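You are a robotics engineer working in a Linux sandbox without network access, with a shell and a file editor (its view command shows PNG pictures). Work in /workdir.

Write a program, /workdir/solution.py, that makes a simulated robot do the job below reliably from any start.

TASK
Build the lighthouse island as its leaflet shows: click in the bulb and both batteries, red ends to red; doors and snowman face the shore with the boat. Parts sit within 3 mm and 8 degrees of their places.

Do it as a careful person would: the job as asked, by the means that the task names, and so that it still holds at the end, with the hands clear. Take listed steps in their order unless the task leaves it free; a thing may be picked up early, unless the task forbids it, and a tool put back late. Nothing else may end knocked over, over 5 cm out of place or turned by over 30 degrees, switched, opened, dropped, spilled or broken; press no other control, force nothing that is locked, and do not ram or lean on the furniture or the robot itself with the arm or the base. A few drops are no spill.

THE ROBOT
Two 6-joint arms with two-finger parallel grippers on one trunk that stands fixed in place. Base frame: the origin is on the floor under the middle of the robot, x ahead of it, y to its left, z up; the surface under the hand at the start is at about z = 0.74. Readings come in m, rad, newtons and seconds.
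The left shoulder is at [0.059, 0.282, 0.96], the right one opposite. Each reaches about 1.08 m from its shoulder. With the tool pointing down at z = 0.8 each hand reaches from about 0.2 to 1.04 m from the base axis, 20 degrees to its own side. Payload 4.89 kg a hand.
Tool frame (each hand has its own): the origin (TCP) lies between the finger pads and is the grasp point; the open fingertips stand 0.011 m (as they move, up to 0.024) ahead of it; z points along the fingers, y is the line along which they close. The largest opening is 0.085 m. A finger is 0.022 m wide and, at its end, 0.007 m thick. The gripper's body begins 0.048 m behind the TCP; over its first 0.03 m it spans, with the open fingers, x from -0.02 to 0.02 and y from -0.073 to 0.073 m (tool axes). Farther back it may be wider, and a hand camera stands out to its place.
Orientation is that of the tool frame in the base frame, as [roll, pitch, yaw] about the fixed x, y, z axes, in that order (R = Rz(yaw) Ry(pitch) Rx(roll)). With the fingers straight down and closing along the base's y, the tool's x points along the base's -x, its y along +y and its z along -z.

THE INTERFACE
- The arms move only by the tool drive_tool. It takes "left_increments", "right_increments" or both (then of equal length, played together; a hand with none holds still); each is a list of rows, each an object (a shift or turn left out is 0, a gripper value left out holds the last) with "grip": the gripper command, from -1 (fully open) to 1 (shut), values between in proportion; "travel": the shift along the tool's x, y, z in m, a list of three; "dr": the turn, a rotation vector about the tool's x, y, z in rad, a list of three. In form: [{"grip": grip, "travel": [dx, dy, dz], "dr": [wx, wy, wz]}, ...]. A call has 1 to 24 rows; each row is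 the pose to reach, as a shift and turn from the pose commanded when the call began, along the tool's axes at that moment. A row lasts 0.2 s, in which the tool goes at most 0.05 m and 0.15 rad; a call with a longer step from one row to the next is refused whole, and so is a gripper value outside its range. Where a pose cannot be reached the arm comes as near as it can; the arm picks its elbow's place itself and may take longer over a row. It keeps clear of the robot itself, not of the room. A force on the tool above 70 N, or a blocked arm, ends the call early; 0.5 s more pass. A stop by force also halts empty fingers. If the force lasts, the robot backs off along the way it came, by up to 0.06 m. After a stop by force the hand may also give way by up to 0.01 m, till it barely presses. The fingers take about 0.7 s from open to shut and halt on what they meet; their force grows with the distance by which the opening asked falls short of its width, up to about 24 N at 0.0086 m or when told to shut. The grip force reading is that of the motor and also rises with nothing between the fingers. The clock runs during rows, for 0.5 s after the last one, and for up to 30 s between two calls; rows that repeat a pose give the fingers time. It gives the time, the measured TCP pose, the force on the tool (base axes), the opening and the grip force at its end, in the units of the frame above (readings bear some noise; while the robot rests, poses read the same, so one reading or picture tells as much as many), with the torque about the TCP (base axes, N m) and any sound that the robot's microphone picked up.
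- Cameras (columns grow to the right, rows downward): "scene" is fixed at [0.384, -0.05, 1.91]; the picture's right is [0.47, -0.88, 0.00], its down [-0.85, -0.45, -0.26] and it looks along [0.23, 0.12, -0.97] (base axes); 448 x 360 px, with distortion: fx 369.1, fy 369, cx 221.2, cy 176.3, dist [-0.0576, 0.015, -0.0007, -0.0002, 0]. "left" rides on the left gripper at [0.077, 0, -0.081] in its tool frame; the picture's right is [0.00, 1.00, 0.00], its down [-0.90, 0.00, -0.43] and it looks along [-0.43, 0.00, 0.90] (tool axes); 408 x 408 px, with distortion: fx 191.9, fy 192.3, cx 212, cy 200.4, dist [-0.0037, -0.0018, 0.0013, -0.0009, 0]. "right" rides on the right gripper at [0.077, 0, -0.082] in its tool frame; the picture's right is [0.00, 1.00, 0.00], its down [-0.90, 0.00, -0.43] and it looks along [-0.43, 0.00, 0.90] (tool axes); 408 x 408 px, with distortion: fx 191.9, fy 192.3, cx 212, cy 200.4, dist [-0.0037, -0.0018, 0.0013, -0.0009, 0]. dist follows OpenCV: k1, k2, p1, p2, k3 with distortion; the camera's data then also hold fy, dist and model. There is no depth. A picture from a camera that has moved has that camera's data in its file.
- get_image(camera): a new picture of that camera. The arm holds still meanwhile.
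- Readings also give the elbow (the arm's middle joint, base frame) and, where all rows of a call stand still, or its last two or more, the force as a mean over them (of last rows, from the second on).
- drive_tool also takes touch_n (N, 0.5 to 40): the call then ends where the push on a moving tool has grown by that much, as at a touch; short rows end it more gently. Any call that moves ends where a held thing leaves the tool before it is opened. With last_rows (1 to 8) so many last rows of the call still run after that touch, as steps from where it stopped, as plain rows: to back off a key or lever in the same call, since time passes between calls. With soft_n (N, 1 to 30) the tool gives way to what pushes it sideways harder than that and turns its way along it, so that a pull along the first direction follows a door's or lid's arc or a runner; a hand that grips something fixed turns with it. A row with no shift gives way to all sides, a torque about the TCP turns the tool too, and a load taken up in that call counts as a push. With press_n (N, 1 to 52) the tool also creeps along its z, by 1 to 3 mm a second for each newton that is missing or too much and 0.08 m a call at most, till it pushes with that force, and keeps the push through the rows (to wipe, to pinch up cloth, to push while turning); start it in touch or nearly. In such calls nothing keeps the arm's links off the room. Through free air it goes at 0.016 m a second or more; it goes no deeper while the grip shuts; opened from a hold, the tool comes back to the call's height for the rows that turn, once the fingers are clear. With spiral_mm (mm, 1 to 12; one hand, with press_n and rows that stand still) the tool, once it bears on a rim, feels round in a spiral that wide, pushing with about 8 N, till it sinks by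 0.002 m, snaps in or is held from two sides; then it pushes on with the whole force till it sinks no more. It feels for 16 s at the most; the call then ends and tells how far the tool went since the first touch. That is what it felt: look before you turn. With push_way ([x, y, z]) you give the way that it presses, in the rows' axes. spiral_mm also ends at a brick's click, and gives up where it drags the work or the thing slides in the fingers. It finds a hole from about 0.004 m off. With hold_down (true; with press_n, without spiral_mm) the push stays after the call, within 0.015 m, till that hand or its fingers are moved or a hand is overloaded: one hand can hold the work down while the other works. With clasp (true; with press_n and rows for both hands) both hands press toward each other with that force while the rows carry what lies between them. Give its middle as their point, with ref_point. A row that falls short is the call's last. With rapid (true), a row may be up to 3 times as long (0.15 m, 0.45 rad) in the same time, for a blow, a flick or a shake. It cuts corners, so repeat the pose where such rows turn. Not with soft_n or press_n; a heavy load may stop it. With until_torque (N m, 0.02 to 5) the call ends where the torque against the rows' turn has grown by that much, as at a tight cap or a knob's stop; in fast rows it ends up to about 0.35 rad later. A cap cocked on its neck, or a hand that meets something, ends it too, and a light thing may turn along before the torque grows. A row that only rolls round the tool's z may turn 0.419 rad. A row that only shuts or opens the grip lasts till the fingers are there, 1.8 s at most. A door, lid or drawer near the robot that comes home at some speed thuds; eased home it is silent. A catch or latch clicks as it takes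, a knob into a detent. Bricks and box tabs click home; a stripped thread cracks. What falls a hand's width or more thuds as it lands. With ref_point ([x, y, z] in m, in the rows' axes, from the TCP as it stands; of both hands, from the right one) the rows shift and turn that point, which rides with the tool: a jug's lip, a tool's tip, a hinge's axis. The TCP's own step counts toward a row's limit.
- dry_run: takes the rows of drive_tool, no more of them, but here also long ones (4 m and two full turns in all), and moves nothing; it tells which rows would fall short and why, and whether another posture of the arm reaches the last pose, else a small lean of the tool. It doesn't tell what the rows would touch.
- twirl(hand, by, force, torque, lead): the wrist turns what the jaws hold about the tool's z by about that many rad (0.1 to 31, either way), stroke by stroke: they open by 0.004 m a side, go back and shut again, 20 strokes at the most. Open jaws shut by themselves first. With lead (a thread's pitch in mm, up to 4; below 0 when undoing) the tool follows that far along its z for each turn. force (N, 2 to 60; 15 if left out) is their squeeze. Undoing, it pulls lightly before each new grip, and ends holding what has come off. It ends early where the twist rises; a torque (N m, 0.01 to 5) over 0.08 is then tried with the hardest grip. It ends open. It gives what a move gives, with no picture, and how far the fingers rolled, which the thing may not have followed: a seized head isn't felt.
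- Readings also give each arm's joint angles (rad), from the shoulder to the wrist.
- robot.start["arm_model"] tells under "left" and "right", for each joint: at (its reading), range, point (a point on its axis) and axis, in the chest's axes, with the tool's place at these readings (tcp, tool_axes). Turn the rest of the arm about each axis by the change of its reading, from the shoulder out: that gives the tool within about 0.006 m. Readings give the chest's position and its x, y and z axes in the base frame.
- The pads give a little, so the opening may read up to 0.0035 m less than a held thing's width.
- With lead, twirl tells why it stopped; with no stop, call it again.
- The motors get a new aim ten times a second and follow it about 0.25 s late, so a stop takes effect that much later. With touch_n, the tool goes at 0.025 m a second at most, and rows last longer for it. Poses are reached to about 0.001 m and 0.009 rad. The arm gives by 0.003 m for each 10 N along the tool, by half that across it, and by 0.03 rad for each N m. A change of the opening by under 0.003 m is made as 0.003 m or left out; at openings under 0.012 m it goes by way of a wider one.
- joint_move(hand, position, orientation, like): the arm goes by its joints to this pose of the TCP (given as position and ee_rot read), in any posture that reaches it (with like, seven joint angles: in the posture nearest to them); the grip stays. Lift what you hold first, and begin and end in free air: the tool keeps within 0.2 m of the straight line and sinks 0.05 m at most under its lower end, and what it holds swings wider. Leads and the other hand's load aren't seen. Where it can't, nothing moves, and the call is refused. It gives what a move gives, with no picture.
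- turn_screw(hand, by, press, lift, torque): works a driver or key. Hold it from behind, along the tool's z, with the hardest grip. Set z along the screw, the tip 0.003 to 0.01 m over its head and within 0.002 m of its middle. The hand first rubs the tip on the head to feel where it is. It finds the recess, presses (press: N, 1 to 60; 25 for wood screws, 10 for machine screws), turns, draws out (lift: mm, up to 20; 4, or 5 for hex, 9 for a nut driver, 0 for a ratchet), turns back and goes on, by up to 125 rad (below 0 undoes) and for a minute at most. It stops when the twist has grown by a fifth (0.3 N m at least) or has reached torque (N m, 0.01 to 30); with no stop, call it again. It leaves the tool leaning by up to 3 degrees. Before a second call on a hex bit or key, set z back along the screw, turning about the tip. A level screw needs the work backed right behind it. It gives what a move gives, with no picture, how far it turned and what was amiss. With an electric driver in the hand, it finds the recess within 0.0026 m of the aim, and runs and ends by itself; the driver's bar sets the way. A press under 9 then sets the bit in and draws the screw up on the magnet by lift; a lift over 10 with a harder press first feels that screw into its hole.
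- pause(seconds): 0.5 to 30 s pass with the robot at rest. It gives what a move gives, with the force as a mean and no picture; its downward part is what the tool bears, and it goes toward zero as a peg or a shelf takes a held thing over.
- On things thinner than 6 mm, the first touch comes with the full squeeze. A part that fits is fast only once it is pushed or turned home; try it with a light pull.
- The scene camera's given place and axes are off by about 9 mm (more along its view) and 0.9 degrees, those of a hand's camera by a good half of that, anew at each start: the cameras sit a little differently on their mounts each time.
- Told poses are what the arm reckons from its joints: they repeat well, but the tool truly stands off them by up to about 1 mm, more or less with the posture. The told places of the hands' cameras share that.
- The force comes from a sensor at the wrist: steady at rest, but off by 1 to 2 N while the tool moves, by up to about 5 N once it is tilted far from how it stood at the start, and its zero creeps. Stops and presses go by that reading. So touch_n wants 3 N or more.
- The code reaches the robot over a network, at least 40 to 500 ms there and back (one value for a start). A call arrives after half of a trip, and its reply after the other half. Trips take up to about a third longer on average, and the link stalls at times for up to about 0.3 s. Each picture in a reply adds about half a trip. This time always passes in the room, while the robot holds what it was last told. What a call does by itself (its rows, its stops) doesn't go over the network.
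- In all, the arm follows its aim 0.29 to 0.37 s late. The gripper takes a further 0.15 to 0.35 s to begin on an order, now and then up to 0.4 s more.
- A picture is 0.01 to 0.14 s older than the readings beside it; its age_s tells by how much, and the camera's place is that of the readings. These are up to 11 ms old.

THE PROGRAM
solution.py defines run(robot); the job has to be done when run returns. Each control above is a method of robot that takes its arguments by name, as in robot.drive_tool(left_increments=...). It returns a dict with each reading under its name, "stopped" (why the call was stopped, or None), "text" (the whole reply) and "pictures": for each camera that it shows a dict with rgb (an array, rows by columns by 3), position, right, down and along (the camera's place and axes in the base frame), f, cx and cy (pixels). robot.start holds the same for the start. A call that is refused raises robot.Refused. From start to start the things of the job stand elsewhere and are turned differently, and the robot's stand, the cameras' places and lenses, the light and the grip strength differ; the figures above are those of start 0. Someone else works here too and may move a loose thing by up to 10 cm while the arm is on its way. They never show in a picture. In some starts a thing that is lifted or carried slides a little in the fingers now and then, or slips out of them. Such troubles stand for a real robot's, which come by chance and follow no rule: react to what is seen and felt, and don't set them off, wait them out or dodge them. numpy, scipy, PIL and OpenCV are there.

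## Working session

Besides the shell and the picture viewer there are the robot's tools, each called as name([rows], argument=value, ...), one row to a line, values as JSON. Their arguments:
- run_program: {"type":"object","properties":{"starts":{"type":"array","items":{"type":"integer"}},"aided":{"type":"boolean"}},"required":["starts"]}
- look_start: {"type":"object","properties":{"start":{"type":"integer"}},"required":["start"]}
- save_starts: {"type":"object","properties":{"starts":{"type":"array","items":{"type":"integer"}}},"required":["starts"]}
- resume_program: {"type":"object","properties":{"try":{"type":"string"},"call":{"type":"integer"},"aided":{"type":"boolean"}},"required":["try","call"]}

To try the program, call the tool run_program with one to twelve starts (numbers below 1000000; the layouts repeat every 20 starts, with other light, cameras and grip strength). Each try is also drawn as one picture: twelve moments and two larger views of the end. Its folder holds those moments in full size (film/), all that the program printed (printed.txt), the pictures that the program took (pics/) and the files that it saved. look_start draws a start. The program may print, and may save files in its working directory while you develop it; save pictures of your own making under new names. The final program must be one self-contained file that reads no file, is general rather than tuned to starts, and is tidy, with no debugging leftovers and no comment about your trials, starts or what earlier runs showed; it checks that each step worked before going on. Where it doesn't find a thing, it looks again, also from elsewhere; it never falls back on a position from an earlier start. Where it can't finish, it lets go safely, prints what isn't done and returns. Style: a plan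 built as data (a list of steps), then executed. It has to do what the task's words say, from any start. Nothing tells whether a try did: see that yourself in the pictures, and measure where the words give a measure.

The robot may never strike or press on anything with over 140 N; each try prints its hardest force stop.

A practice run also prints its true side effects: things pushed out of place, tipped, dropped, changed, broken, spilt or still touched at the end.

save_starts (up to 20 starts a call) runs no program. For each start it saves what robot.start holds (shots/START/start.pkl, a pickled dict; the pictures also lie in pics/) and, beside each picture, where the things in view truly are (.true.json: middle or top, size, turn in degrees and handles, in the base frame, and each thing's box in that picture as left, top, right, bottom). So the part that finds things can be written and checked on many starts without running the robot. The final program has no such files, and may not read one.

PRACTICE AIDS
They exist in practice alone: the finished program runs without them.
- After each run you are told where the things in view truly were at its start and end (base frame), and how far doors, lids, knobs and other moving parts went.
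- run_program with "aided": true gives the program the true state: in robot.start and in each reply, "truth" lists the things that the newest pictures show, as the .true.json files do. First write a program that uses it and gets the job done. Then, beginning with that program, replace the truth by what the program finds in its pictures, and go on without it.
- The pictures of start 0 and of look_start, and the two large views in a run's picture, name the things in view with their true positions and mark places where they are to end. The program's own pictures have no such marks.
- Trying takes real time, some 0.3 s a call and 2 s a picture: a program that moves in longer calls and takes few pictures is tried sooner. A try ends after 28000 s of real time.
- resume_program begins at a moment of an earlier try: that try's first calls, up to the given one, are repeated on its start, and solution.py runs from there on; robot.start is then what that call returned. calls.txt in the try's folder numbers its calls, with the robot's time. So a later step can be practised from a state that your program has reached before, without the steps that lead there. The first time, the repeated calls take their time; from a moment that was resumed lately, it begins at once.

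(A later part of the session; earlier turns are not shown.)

run_program(starts=[260,261,262,263,264,265,266,267,268,269], aided=true)

```text
start 260: the program ran to its end; ended at 920 s after 432 calls; force stops 0; side effects: none; picture: runs/043_start260/film.png
truly, at the start (base frame, m): island base middle [0.647, 0.071, 0.761], turned 45.0 degrees; widest tower ring middle [0.582, 0.404, 0.756], turned 0.0 degrees; wide tower ring middle [0.955, 0.421, 0.756], turned -16.0 degrees; medium tower ring middle [0.667, 0.463, 0.756], turned -157.0 degrees; narrow tower ring middle [0.507, 0.321, 0.756], turned -52.0 degrees; narrowest tower ring middle [0.85, 0.214, 0.756], turned 121.0 degrees; lighthouse gallery middle [0.763, 0.364, 0.75], turned 132.0 degrees; lantern pane middle [0.928, 0.318, 0.758], turned -45.0 degrees; lantern dome middle [0.843, 0.402, 0.757], turned 102.0 degrees; keeper cottage middle [0.64, -0.185, 0.759], turned 161.0 degrees; cottage roof middle [0.745, -0.168, 0.762], turned -97.0 degrees; palm trunk middle [0.919, -0.242, 0.776], turned 135.0 degrees; palm crown middle [0.659, -0.3, 0.754], turned -154.0 degrees; palm trunk middle [0.784, -0.371, 0.776], turned 171.0 degrees; palm crown middle [0.717, -0.404, 0.754], turned 94.0 degrees; little rowboat middle [0.867, -0.117, 0.753], turned 84.0 degrees
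truly, at the end (base frame, m): island base middle [0.647, 0.071, 0.761], turned 45.0 degrees; widest tower ring middle [0.574, 0.024, 0.78], turned 44.0 degrees; wide tower ring middle [0.574, 0.024, 0.806], turned -47.0 degrees; medium tower ring middle [0.574, 0.024, 0.832], turned 157.0 degrees; narrow tower ring middle [0.574, 0.024, 0.858], turned -82.0 degrees; narrowest tower ring middle [0.574, 0.025, 0.884], turned 106.0 degrees; lighthouse gallery middle [0.574, 0.024, 0.904], turned 102.0 degrees; lantern pane middle [0.574, 0.025, 0.924], turned -83.0 degrees; lantern dome middle [0.574, 0.024, 0.952], turned 69.0 degrees; keeper cottage middle [0.644, 0.106, 0.783], turned 44.0 degrees; cottage roof middle [0.644, 0.107, 0.817], turned -135.0 degrees; palm trunk middle [0.697, 0.171, 0.8], turned 165.0 degrees; palm crown middle [0.696, 0.17, 0.842], turned -109.0 degrees; palm trunk middle [0.745, 0.114, 0.801], turned -160.0 degrees; palm crown middle [0.744, 0.115, 0.842], turned 147.0 degrees; little rowboat middle [0.68, 0.039, 0.777], turned 45.0 degrees
The lighthouse island is built.
VERDICT back battery unseen; front battery unseen; bulb unseen

start 261: the program ran to its end; ended at 721 s after 397 calls; force stops 0; side effects: none; picture: runs/043_start261/film.png
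truly, at the start (base frame, m): island base middle [0.522, 0.067, 0.761], turned 0.0 degrees; widest tower ring middle [0.558, 0.236, 0.756], turned 66.0 degrees; wide tower ring middle [0.738, 0.128, 0.756], turned -121.0 degrees; medium tower ring middle [0.876, 0.251, 0.756], turned 36.0 degrees; narrow tower ring middle [0.698, 0.235, 0.756], turned 157.0 degrees; narrowest tower ring middle [0.788, 0.337, 0.756], turned -3.0 degrees; lighthouse gallery middle [0.532, 0.325, 0.75], turned 7.0 degrees; lantern pane middle [0.614, 0.334, 0.758], turned 180.0 degrees; lantern dome middle [0.777, 0.267, 0.757], turned -85.0 degrees; keeper cottage middle [0.524, -0.387, 0.759], turned 170.0 degrees; cottage roof middle [0.854, -0.376, 0.762], turned 97.0 degrees; palm trunk middle [0.626, -0.165, 0.776], turned 110.0 degrees; palm crown middle [0.457, -0.22, 0.754], turned 125.0 degrees; palm trunk middle [0.492, -0.12, 0.776], turned 96.0 degrees; palm crown middle [0.583, -0.233, 0.754], turned 92.0 degrees; little rowboat middle [0.766, -0.266, 0.753], turned -6.0 degrees
truly, at the end (base frame, m): island base middle [0.522, 0.067, 0.761], turned 0.0 degrees; widest tower ring middle [0.437, 0.084, 0.78], turned -2.0 degrees; wide tower ring middle [0.437, 0.084, 0.806], turned -136.0 degrees; medium tower ring middle [0.437, 0.084, 0.832], turned 66.0 degrees; narrow tower ring middle [0.437, 0.084, 0.858], turned 127.0 degrees; narrowest tower ring middle [0.437, 0.084, 0.884], turned -33.0 degrees; lighthouse gallery middle [0.437, 0.085, 0.904], turned -24.0 degrees; lantern pane middle [0.437, 0.085, 0.924], turned 165.0 degrees; lantern dome middle [0.437, 0.085, 0.952], turned -108.0 degrees; keeper cottage middle [0.543, 0.095, 0.783], turned 0.0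 degrees; cottage roof middle [0.544, 0.094, 0.817], turned 180.0 degrees; palm trunk middle [0.621, 0.029, 0.801], turned 125.0 degrees; palm crown middle [0.626, 0.104, 0.842], turned 154.0 degrees; palm trunk middle [0.627, 0.103, 0.8], turned 126.0 degrees; palm crown middle [0.621, 0.031, 0.843], turned 103.0 degrees; little rowboat middle [0.523, 0.021, 0.777], turned 0.0 degrees
The lighthouse island is built.
VERDICT back battery unseen; front battery unseen; bulb unseen; snowman unseen

start 262: the program ran to its end; ended at 760 s after 370 calls; force stops 0; side effects: none; picture: runs/043_start262/film.png
truly, at the start (base frame, m): island base middle [0.617, -0.066, 0.761], turned -86.0 degrees; widest tower ring middle [0.426, -0.063, 0.756], turned -133.0 degrees; wide tower ring middle [0.674, 0.137, 0.756], turned -65.0 degrees; medium tower ring middle [0.467, 0.05, 0.756], turned 132.0 degrees; narrow tower ring middle [0.532, 0.131, 0.756], turned -48.0 degrees; narrowest tower ring middle [0.754, 0.345, 0.756], turned 21.0 degrees; lighthouse gallery middle [0.555, 0.239, 0.75], turned -15.0 degrees; lantern pane middle [0.432, 0.34, 0.758], turned 137.0 degrees; lantern dome middle [0.832, 0.245, 0.757], turned -131.0 degrees; keeper cottage middle [0.641, -0.275, 0.759], turned -26.0 degrees; cottage roof middle [0.634, -0.471, 0.762], turned 164.0 degrees; palm trunk middle [0.659, -0.374, 0.776], turned -156.0 degrees; palm crown middle [0.782, -0.48, 0.754], turned 139.0 degrees; palm trunk middle [0.84, -0.331, 0.776], turned 163.0 degrees; palm crown middle [0.378, -0.318, 0.754], turned 57.0 degrees; little rowboat middle [0.784, 0.137, 0.753], turned 23.0 degrees
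truly, at the end (base frame, m): island base middle [0.617, -0.066, 0.761], turned -86.0 degrees; widest tower ring middle [0.63, 0.02, 0.78], turned -87.0 degrees; wide tower ring middle [0.63, 0.02, 0.806], turned -77.0 degrees; medium tower ring middle [0.63, 0.02, 0.832], turned 120.0 degrees; narrow tower ring middle [0.63, 0.02, 0.858], turned -59.0 degrees; narrowest tower ring middle [0.631, 0.02, 0.884], turned -6.0 degrees; lighthouse gallery middle [0.631, 0.021, 0.904], turned -27.0 degrees; lantern pane middle [0.631, 0.021, 0.924], turned 95.0 degrees; lantern dome middle [0.631, 0.021, 0.952], turned -158.0 degrees; keeper cottage middle [0.647, -0.086, 0.783], turned -86.0 degrees; cottage roof middle [0.647, -0.086, 0.817], turned -86.0 degrees; palm trunk middle [0.66, -0.169, 0.8], turned -138.0 degrees; palm crown middle [0.585, -0.168, 0.842], turned 171.0 degrees; palm trunk middle [0.586, -0.168, 0.8], turned -178.0 degrees; palm crown middle [0.661, -0.168, 0.842], turned 68.0 degrees; little rowboat middle [0.572, -0.07, 0.777], turned -87.0 degrees
The lighthouse island is built.
VERDICT back battery unseen; bulb unseen

start 263: the program ran to its end; ended at 719 s after 367 calls; force stops 0; side effects: none; picture: runs/043_start263/film.png
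truly, at the start (base frame, m): island base middle [0.675, 0.01, 0.761], turned -90.0 degrees; widest tower ring middle [0.781, 0.391, 0.756], turned 85.0 degrees; wide tower ring middle [0.678, 0.319, 0.756], turned 15.0 degrees; medium tower ring middle [0.392, 0.296, 0.756], turned -147.0 degrees; narrow tower ring middle [0.409, 0.114, 0.756], turned -148.0 degrees; narrowest tower ring middle [0.924, 0.321, 0.756], turned -163.0 degrees; lighthouse gallery middle [0.811, 0.256, 0.75], turned 153.0 degrees; lantern pane middle [0.538, 0.101, 0.758], turned -170.0 degrees; lantern dome middle [0.67, 0.236, 0.757], turned 166.0 degrees; keeper cottage middle [0.853, -0.387, 0.759], turned 53.0 degrees; cottage roof middle [0.715, -0.393, 0.762], turned -113.0 degrees; palm trunk middle [0.538, -0.129, 0.776], turned -103.0 degrees; palm crown middle [0.905, -0.272, 0.754], turned -115.0 degrees; palm trunk middle [0.496, -0.035, 0.776], turned 133.0 degrees; palm crown middle [0.736, -0.28, 0.754], turned -57.0 degrees; little rowboat middle [0.812, -0.116, 0.753], turned 89.0 degrees
truly, at the end (base frame, m): island base middle [0.675, 0.01, 0.761], turned -90.0 degrees; widest tower ring middle [0.693, 0.095, 0.78], turned -90.0 degrees; wide tower ring middle [0.693, 0.095, 0.806], turned -15.0 degrees; medium tower ring middle [0.693, 0.095, 0.832], turned -177.0 degrees; narrow tower ring middle [0.693, 0.094, 0.858], turned -133.0 degrees; narrowest tower ring middle [0.693, 0.095, 0.884], turned -178.0 degrees; lighthouse gallery middle [0.692, 0.095, 0.904], turned 138.0 degrees; lantern pane middle [0.693, 0.095, 0.924], turned -170.0 degrees; lantern dome middle [0.693, 0.094, 0.952], turned 151.0 degrees; keeper cottage middle [0.703, -0.012, 0.783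], turned -90.0 degrees; cottage roof middle [0.702, -0.012, 0.817], turned -90.0 degrees; palm trunk middle [0.637, -0.09, 0.801], turned -103.0 degrees; palm crown middle [0.636, -0.091, 0.842], turned -90.0 degrees; palm trunk middle [0.711, -0.096, 0.8], turned 133.0 degrees; palm crown middle [0.712, -0.097, 0.842], turned -38.0 degrees; little rowboat middle [0.629, 0.008, 0.777], turned -90.0 degrees
The lighthouse island is built.
VERDICT back battery unseen; front battery unseen; bulb unseen; snowman unseen

start 264: the program ran to its end; ended at 723 s after 403 calls; force stops 0; side effects: none; picture: runs/043_start264/film.png
truly, at the start (base frame, m): island base middle [0.624, -0.064, 0.761], turned 16.0 degrees; widest tower ring middle [0.849, 0.262, 0.756], turned 71.0 degrees; wide tower ring middle [0.846, 0.158, 0.756], turned -57.0 degrees; medium tower ring middle [0.967, 0.282, 0.756], turned -15.0 degrees; narrow tower ring middle [0.591, 0.085, 0.756], turned -3.0 degrees; narrowest tower ring middle [0.691, 0.134, 0.756], turned 0.0 degrees; lighthouse gallery middle [0.636, 0.225, 0.75], turned 85.0 degrees; lantern pane middle [0.751, 0.246, 0.758], turned 31.0 degrees; lantern dome middle [0.833, 0.353, 0.757], turned -63.0 degrees; keeper cottage middle [0.534, -0.423, 0.759], turned 53.0 degrees; cottage roof middle [0.873, -0.191, 0.762], turned -105.0 degrees; palm trunk middle [0.664, -0.224, 0.776], turned 25.0 degrees; palm crown middle [0.679, -0.462, 0.754], turned -162.0 degrees; palm trunk middle [0.793, -0.423, 0.776], turned -180.0 degrees; palm crown middle [0.951, -0.381, 0.754], turned 95.0 degrees; little rowboat middle [0.734, -0.343, 0.753], turned -58.0 degrees
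truly, at the end (base frame, m): island base middle [0.624, -0.064, 0.761], turned 16.0 degrees; widest tower ring middle [0.538, -0.07, 0.78], turned 17.0 degrees; wide tower ring middle [0.538, -0.07, 0.806], turned -90.0 degrees; medium tower ring middle [0.538, -0.07, 0.832], turned -44.0 degrees; narrow tower ring middle [0.538, -0.07, 0.858], turned -17.0 degrees; narrowest tower ring middle [0.537, -0.069, 0.884], turned -35.0 degrees; lighthouse gallery middle [0.537, -0.069, 0.904], turned 56.0 degrees; lantern dome middle [0.537, -0.069, 0.952], turned -106.0 degrees; keeper cottage middle [0.638, -0.031, 0.783], turned 16.0 degrees; cottage roof middle [0.638, -0.031, 0.817], turned -164.0 degrees; palm trunk middle [0.716, 0.0, 0.8], turned 41.0 degrees; palm crown middle [0.716, -0.001, 0.842], turned -139.0 degrees; palm trunk middle [0.731, -0.073, 0.801], turned -150.0 degrees; palm crown middle [0.73, -0.072, 0.842], turned 119.0 degrees; little rowboat middle [0.638, -0.108, 0.777], turned 16.0 degrees; sand snowman middle [0.56, -0.131, 0.79], turned 16.0 degrees
The lighthouse island is built.
VERDICT back battery unseen; front battery unseen; bulb unseen; snowman unseen

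start 265: the program ran to its end; ended at 742 s after 370 calls; force stops 0; side effects: none; picture: runs/043_start265/film.png
truly, at the start (base frame, m): island base middle [0.574, -0.126, 0.761], turned -19.0 degrees; widest tower ring middle [0.694, 0.193, 0.756], turned -62.0 degrees; wide tower ring middle [0.796, 0.163, 0.756], turned 126.0 degrees; medium tower ring middle [0.715, 0.285, 0.756], turned 151.0 degrees; narrow tower ring middle [0.533, 0.07, 0.756], turned -122.0 degrees; narrowest tower ring middle [0.572, 0.245, 0.756], turned 16.0 degrees; lighthouse gallery middle [0.655, 0.087, 0.75], turned 56.0 degrees; lantern pane middle [0.986, 0.269, 0.758], turned -66.0 degrees; lantern dome middle [0.802, 0.001, 0.757], turned -5.0 degrees; keeper cottage middle [0.632, -0.302, 0.759], turned -177.0 degrees; cottage roof middle [0.65, -0.547, 0.762], turned -178.0 degrees; palm trunk middle [0.712, -0.321, 0.776], turned -164.0 degrees; palm crown middle [0.552, -0.413, 0.754], turned -76.0 degrees; palm trunk middle [0.868, -0.472, 0.776], turned 80.0 degrees; palm crown middle [0.794, -0.471, 0.754], turned 60.0 degrees; little rowboat middle [0.761, -0.378, 0.753], turned -145.0 degrees
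truly, at the end (base frame, m): island base middle [0.534, -0.047, 0.761], turned -17.0 degrees; widest tower ring middle [0.459, -0.004, 0.78], turned -18.0 degrees; wide tower ring middle [0.459, -0.004, 0.806], turned 94.0 degrees; medium tower ring middle [0.459, -0.004, 0.832], turned 119.0 degrees; narrow tower ring middle [0.459, -0.003, 0.858], turned -94.0 degrees; narrowest tower ring middle [0.46, -0.004, 0.884], turned -16.0 degrees; lighthouse gallery middle [0.459, -0.004, 0.904], turned 38.0 degrees; lantern pane middle [0.459, -0.004, 0.924], turned -98.0 degrees; lantern dome middle [0.46, -0.004, 0.952], turned -23.0 degrees; keeper cottage middle [0.564, -0.027, 0.783], turned -17.0 degrees; cottage roof middle [0.564, -0.028, 0.817], turned 163.0 degrees; palm trunk middle [0.646, -0.044, 0.8], turned -136.0 degrees; palm crown middle [0.647, -0.045, 0.842], turned -17.0 degrees; palm trunk middle [0.618, -0.113, 0.801], turned 108.0 degrees; palm crown middle [0.619, -0.112, 0.842], turned 85.0 degrees; little rowboat middle [0.522, -0.091, 0.777], turned -17.0 degrees
The lighthouse island is built.
VERDICT back battery unseen; front battery unseen; bulb unseen; snowman unseen

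start 266: the program ran to its end; ended at 811 s after 386 calls; force stops 0; side effects: none; picture: runs/043_start266/film.png
truly, at the start (base frame, m): island base middle [0.67, -0.112, 0.761], turned -5.0 degrees; widest tower ring middle [0.659, 0.045, 0.756], turned -24.0 degrees; wide tower ring middle [0.823, 0.085, 0.756], turned -75.0 degrees; medium tower ring middle [1.004, 0.212, 0.756], turned 91.0 degrees; narrow tower ring middle [0.55, 0.071, 0.756], turned -113.0 degrees; narrowest tower ring middle [0.69, 0.209, 0.756], turned -149.0 degrees; lighthouse gallery middle [0.892, 0.272, 0.75], turned -121.0 degrees; lantern pane middle [0.492, 0.146, 0.758], turned 65.0 degrees; lantern dome middle [0.791, 0.236, 0.757], turned -70.0 degrees; keeper cottage middle [0.584, -0.29, 0.759], turned -103.0 degrees; cottage roof middle [0.809, -0.369, 0.762], turned 169.0 degrees; palm trunk middle [0.725, -0.36, 0.776], turned -87.0 degrees; palm crown middle [0.861, -0.509, 0.754], turned -151.0 degrees; palm trunk middle [0.826, -0.236, 0.776], turned -123.0 degrees; palm crown middle [0.997, -0.431, 0.754], turned -134.0 degrees; little rowboat middle [0.947, -0.34, 0.753], turned 147.0 degrees
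truly, at the end (base frame, m): island base middle [0.67, -0.112, 0.761], turned -5.0 degrees; widest tower ring middle [0.588, -0.086, 0.78], turned -6.0 degrees; wide tower ring middle [0.587, -0.087, 0.806], turned -95.0 degrees; medium tower ring middle [0.587, -0.087, 0.832], turned 56.0 degrees; narrow tower ring middle [0.587, -0.087, 0.858], turned -134.0 degrees; narrowest tower ring middle [0.588, -0.087, 0.884], turned -154.0 degrees; lighthouse gallery middle [0.587, -0.087, 0.904], turned -140.0 degrees; lantern pane middle [0.587, -0.087, 0.924], turned 37.0 degrees; lantern dome middle [0.587, -0.087, 0.952], turned -105.0 degrees; keeper cottage middle [0.695, -0.087, 0.783], turned -5.0 degrees; cottage roof middle [0.695, -0.087, 0.817], turned 175.0 degrees; palm trunk middle [0.766, -0.16, 0.8], turned -77.0 degrees; palm crown middle [0.779, -0.088, 0.842], turned -108.0 degrees; palm trunk middle [0.779, -0.086, 0.8], turned -113.0 degrees; palm crown middle [0.766, -0.161, 0.842], turned -108.0 degrees; little rowboat middle [0.667, -0.158, 0.777], turned -5.0 degrees
The lighthouse island is built.
VERDICT back battery unseen; front battery unseen; bulb unseen; back palm crown [ 0.5 -2.6 -0.4] yaw 0 tilt 0; snowman unseen

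start 267: the program ran to its end; ended at 701 s after 392 calls; force stops 0; side effects: none; picture: runs/043_start267/film.png
truly, at the start (base frame, m): island base middle [0.47, 0.004, 0.761], turned 16.0 degrees; widest tower ring middle [0.572, 0.173, 0.756], turned 68.0 degrees; wide tower ring middle [0.398, 0.188, 0.756], turned -155.0 degrees; medium tower ring middle [0.834, 0.239, 0.756], turned -120.0 degrees; narrow tower ring middle [0.425, 0.318, 0.756], turned 140.0 degrees; narrowest tower ring middle [0.715, 0.201, 0.756], turned 25.0 degrees; lighthouse gallery middle [0.74, 0.336, 0.75], turned -121.0 degrees; lantern pane middle [0.606, 0.343, 0.758], turned -27.0 degrees; lantern dome middle [0.667, 0.036, 0.757], turned -20.0 degrees; keeper cottage middle [0.829, -0.42, 0.759], turned -177.0 degrees; cottage roof middle [0.626, -0.278, 0.762], turned -156.0 degrees; palm trunk middle [0.443, -0.298, 0.776], turned -154.0 degrees; palm crown middle [0.718, -0.403, 0.754], turned 157.0 degrees; palm trunk middle [0.617, -0.395, 0.776], turned -125.0 degrees; palm crown middle [0.449, -0.456, 0.754], turned 22.0 degrees; little rowboat middle [0.699, 0.121, 0.753], turned 88.0 degrees
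truly, at the end (base frame, m): island base middle [0.47, 0.004, 0.761], turned 16.0 degrees; widest tower ring middle [0.383, -0.002, 0.78], turned 16.0 degrees; wide tower ring middle [0.383, -0.002, 0.806], turned -170.0 degrees; medium tower ring middle [0.383, -0.002, 0.832], turned -164.0 degrees; narrow tower ring middle [0.383, -0.002, 0.858], turned 96.0 degrees; narrowest tower ring middle [0.383, -0.003, 0.884], turned -4.0 degrees; lighthouse gallery middle [0.383, -0.002, 0.904], turned -165.0 degrees; lantern pane middle [0.383, -0.002, 0.924], turned -72.0 degrees; lantern dome middle [0.383, -0.003, 0.952], turned -34.0 degrees; keeper cottage middle [0.483, 0.036, 0.783], turned 16.0 degrees; cottage roof middle [0.483, 0.035, 0.817], turned -164.0 degrees; palm trunk middle [0.561, 0.067, 0.8], turned -123.0 degrees; palm crown middle [0.574, -0.005, 0.843], turned 170.0 degrees; palm trunk middle [0.576, -0.005, 0.801], turned -80.0 degrees; palm crown middle [0.562, 0.068, 0.842], turned 67.0 degrees; sand snowman middle [0.405, -0.063, 0.79], turned 15.0 degrees
The lighthouse island is built.
VERDICT back battery unseen; front battery unseen; bulb unseen; front palm crown [-2.5  0.7  0.6] yaw 0 tilt 0; snowman unseen

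start 268: the program ran to its end; ended at 641 s after 356 calls; force stops 0; side effects: none; picture: runs/043_start268/film.png
truly, at the start (base frame, m): island base middle [0.575, -0.04, 0.761], turned -90.0 degrees; widest tower ring middle [0.461, 0.192, 0.756], turned -83.0 degrees; wide tower ring middle [0.69, 0.152, 0.756], turned -116.0 degrees; medium tower ring middle [0.887, 0.252, 0.756], turned 6.0 degrees; narrow tower ring middle [0.537, 0.172, 0.756], turned -179.0 degrees; narrowest tower ring middle [0.812, 0.266, 0.756], turned 69.0 degrees; lighthouse gallery middle [0.631, 0.319, 0.75], turned -23.0 degrees; lantern pane middle [0.381, 0.233, 0.758], turned 43.0 degrees; lantern dome middle [0.331, -0.032, 0.757], turned -97.0 degrees; keeper cottage middle [0.377, -0.308, 0.759], turned -97.0 degrees; cottage roof middle [0.39, -0.516, 0.762], turned -19.0 degrees; palm trunk middle [0.451, -0.321, 0.776], turned -85.0 degrees; palm crown middle [0.822, -0.373, 0.754], turned 153.0 degrees; palm trunk middle [0.389, -0.189, 0.776], turned -126.0 degrees; palm crown middle [0.703, -0.364, 0.754], turned -151.0 degrees; little rowboat middle [0.43, -0.042, 0.753], turned 11.0 degrees
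truly, at the end (base frame, m): island base middle [0.575, -0.04, 0.761], turned -90.0 degrees; widest tower ring middle [0.593, 0.045, 0.78], turned -90.0 degrees; wide tower ring middle [0.593, 0.045, 0.806], turned -116.0 degrees; medium tower ring middle [0.593, 0.044, 0.832], turned -24.0 degrees; narrow tower ring middle [0.593, 0.044, 0.858], turned 166.0 degrees; narrowest tower ring middle [0.594, 0.044, 0.884], turned 54.0 degrees; lighthouse gallery middle [0.593, 0.044, 0.904], turned -38.0 degrees; lantern pane middle [0.593, 0.044, 0.924], turned 28.0 degrees; lantern dome middle [0.593, 0.044, 0.952], turned -82.0 degrees; keeper cottage middle [0.603, -0.062, 0.783], turned -90.0 degrees; cottage roof middle [0.602, -0.063, 0.817], turned 90.0 degrees; palm trunk middle [0.537, -0.14, 0.801], turned -69.0 degrees; palm crown middle [0.536, -0.139, 0.842], turned 167.0 degrees; palm trunk middle [0.611, -0.146, 0.8], turned -111.0 degrees; palm crown middle [0.61, -0.147, 0.842], turned -141.0 degrees; little rowboat middle [0.529, -0.042, 0.777], turned -90.0 degrees
The lighthouse island is built.
VERDICT back battery unseen; front battery unseen; bulb unseen; snowman unseen

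start 269: the program ran to its end; ended at 688 s after 381 calls; force stops 0; side effects: none; picture: runs/043_start269/film.png
truly, at the start (base frame, m): island base middle [0.733, 0.021, 0.761], turned -88.0 degrees; widest tower ring middle [0.545, 0.327, 0.756], turned -123.0 degrees; wide tower ring middle [0.779, 0.325, 0.756], turned 166.0 degrees; medium tower ring middle [0.758, 0.423, 0.756], turned 10.0 degrees; narrow tower ring middle [0.572, 0.124, 0.756], turned -178.0 degrees; narrowest tower ring middle [0.438, 0.35, 0.756], turned -121.0 degrees; lighthouse gallery middle [0.843, 0.428, 0.75], turned 136.0 degrees; lantern pane middle [0.666, 0.369, 0.758], turned -44.0 degrees; lantern dome middle [0.555, 0.413, 0.757], turned -136.0 degrees; keeper cottage middle [0.479, -0.262, 0.759], turned 143.0 degrees; cottage roof middle [0.645, -0.402, 0.762], turned 126.0 degrees; palm trunk middle [0.888, -0.289, 0.776], turned -31.0 degrees; palm crown middle [0.846, -0.176, 0.754], turned 38.0 degrees; palm trunk middle [0.594, 0.021, 0.776], turned 81.0 degrees; palm crown middle [0.597, -0.127, 0.754], turned 135.0 degrees; little rowboat middle [0.937, -0.201, 0.753], turned 114.0 degrees
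truly, at the end (base frame, m): island base middle [0.733, 0.021, 0.761], turned -88.0 degrees; widest tower ring middle [0.748, 0.107, 0.78], turned -89.0 degrees; wide tower ring middle [0.749, 0.107, 0.806], turned 154.0 degrees; medium tower ring middle [0.749, 0.107, 0.832], turned -2.0 degrees; narrow tower ring middle [0.748, 0.107, 0.858], turned -176.0 degrees; narrowest tower ring middle [0.748, 0.107, 0.884], turned -134.0 degrees; lighthouse gallery middle [0.747, 0.107, 0.904], turned 109.0 degrees; lantern pane middle [0.747, 0.107, 0.924], turned -72.0 degrees; lantern dome middle [0.748, 0.107, 0.952], turned -163.0 degrees; keeper cottage middle [0.762, 0.0, 0.783], turned -88.0 degrees; cottage roof middle [0.762, -0.001, 0.817], turned 92.0 degrees; palm trunk middle [0.699, -0.08, 0.801], turned -14.0 degrees; palm crown middle [0.7, -0.079, 0.843], turned 66.0 degrees; palm trunk middle [0.773, -0.083, 0.8], turned 83.0 degrees; palm crown middle [0.773, -0.082, 0.842], turned 118.0 degrees; little rowboat middle [0.688, 0.018, 0.777], turned -87.0 degrees
The lighthouse island is built.
VERDICT back battery unseen; front battery unseen; bulb unseen; snowman unseen
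```

```bash
cd /workdir; for d in runs/043_*; do echo "$d: $(grep -h 'TROUBLE\|SLID\|restage\|CHECK FAILED\|island anew' $d/trace.txt | cut -c1-70 | tr '\n' ';') nudges: $(grep '^set ' $d/trace.txt | grep -vc ' 0 -\?[0-9.]* \[')"; done; grep -h "^set " runs/043_*/trace.txt | awk '{for(i=2;i<=NF;i++) if($i ~ /^[0-9]$/){k=$i; name=""; for(j=2;j<i;j++) name=name" "$j; break} if(k>0) print name,k}' | sort | uniq -c
```

```text
runs/043_start260:   SLID 0.41 [-0.   -4.62 -0.  ];TROUBLE the fingers met something beside the bulb;restage bulb left 8.94 [ 0.53 -0.18]; nudges: 1
runs/043_start261:   SLID 0.28 [ 0.27 -3.2   0.  ];  SLID 0.47 [ 0.09 -2.82 -0.  ];  SLID 0.07 [-3.1   5.23 -8.29];TROUBLE the pane has shifted in the fingers;  SLID 0.29 [-0.5  -4.08 -0.  ]; nudges: 0
runs/043_start262:  nudges: 0
runs/043_start263:  nudges: 0
runs/043_start264:   SLID 0.39 [-0.06 -6.92 -0.  ];  SLID 0.57 [ 0.07 -7.43 -0.  ];TROUBLE the boat has slipped; nudges: 2
runs/043_start265: island anew 0.8 [-41.02  79.18] 0.92; nudges: 0
runs/043_start266: TROUBLE the pane is not as it was seen;restage boat right 3.75 [ 0.53 -0.34]; nudges: 0
runs/043_start267: restage snowman right 1.5 [ 0.53 -0.33]; nudges: 1
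runs/043_start268: TROUBLE the widest ring is not as it was seen; nudges: 0
runs/043_start269: TROUBLE the snowman is not as it was seen; nudges: 0
      2  boat 1
      1  front battery 1
      1  snowman 1
```

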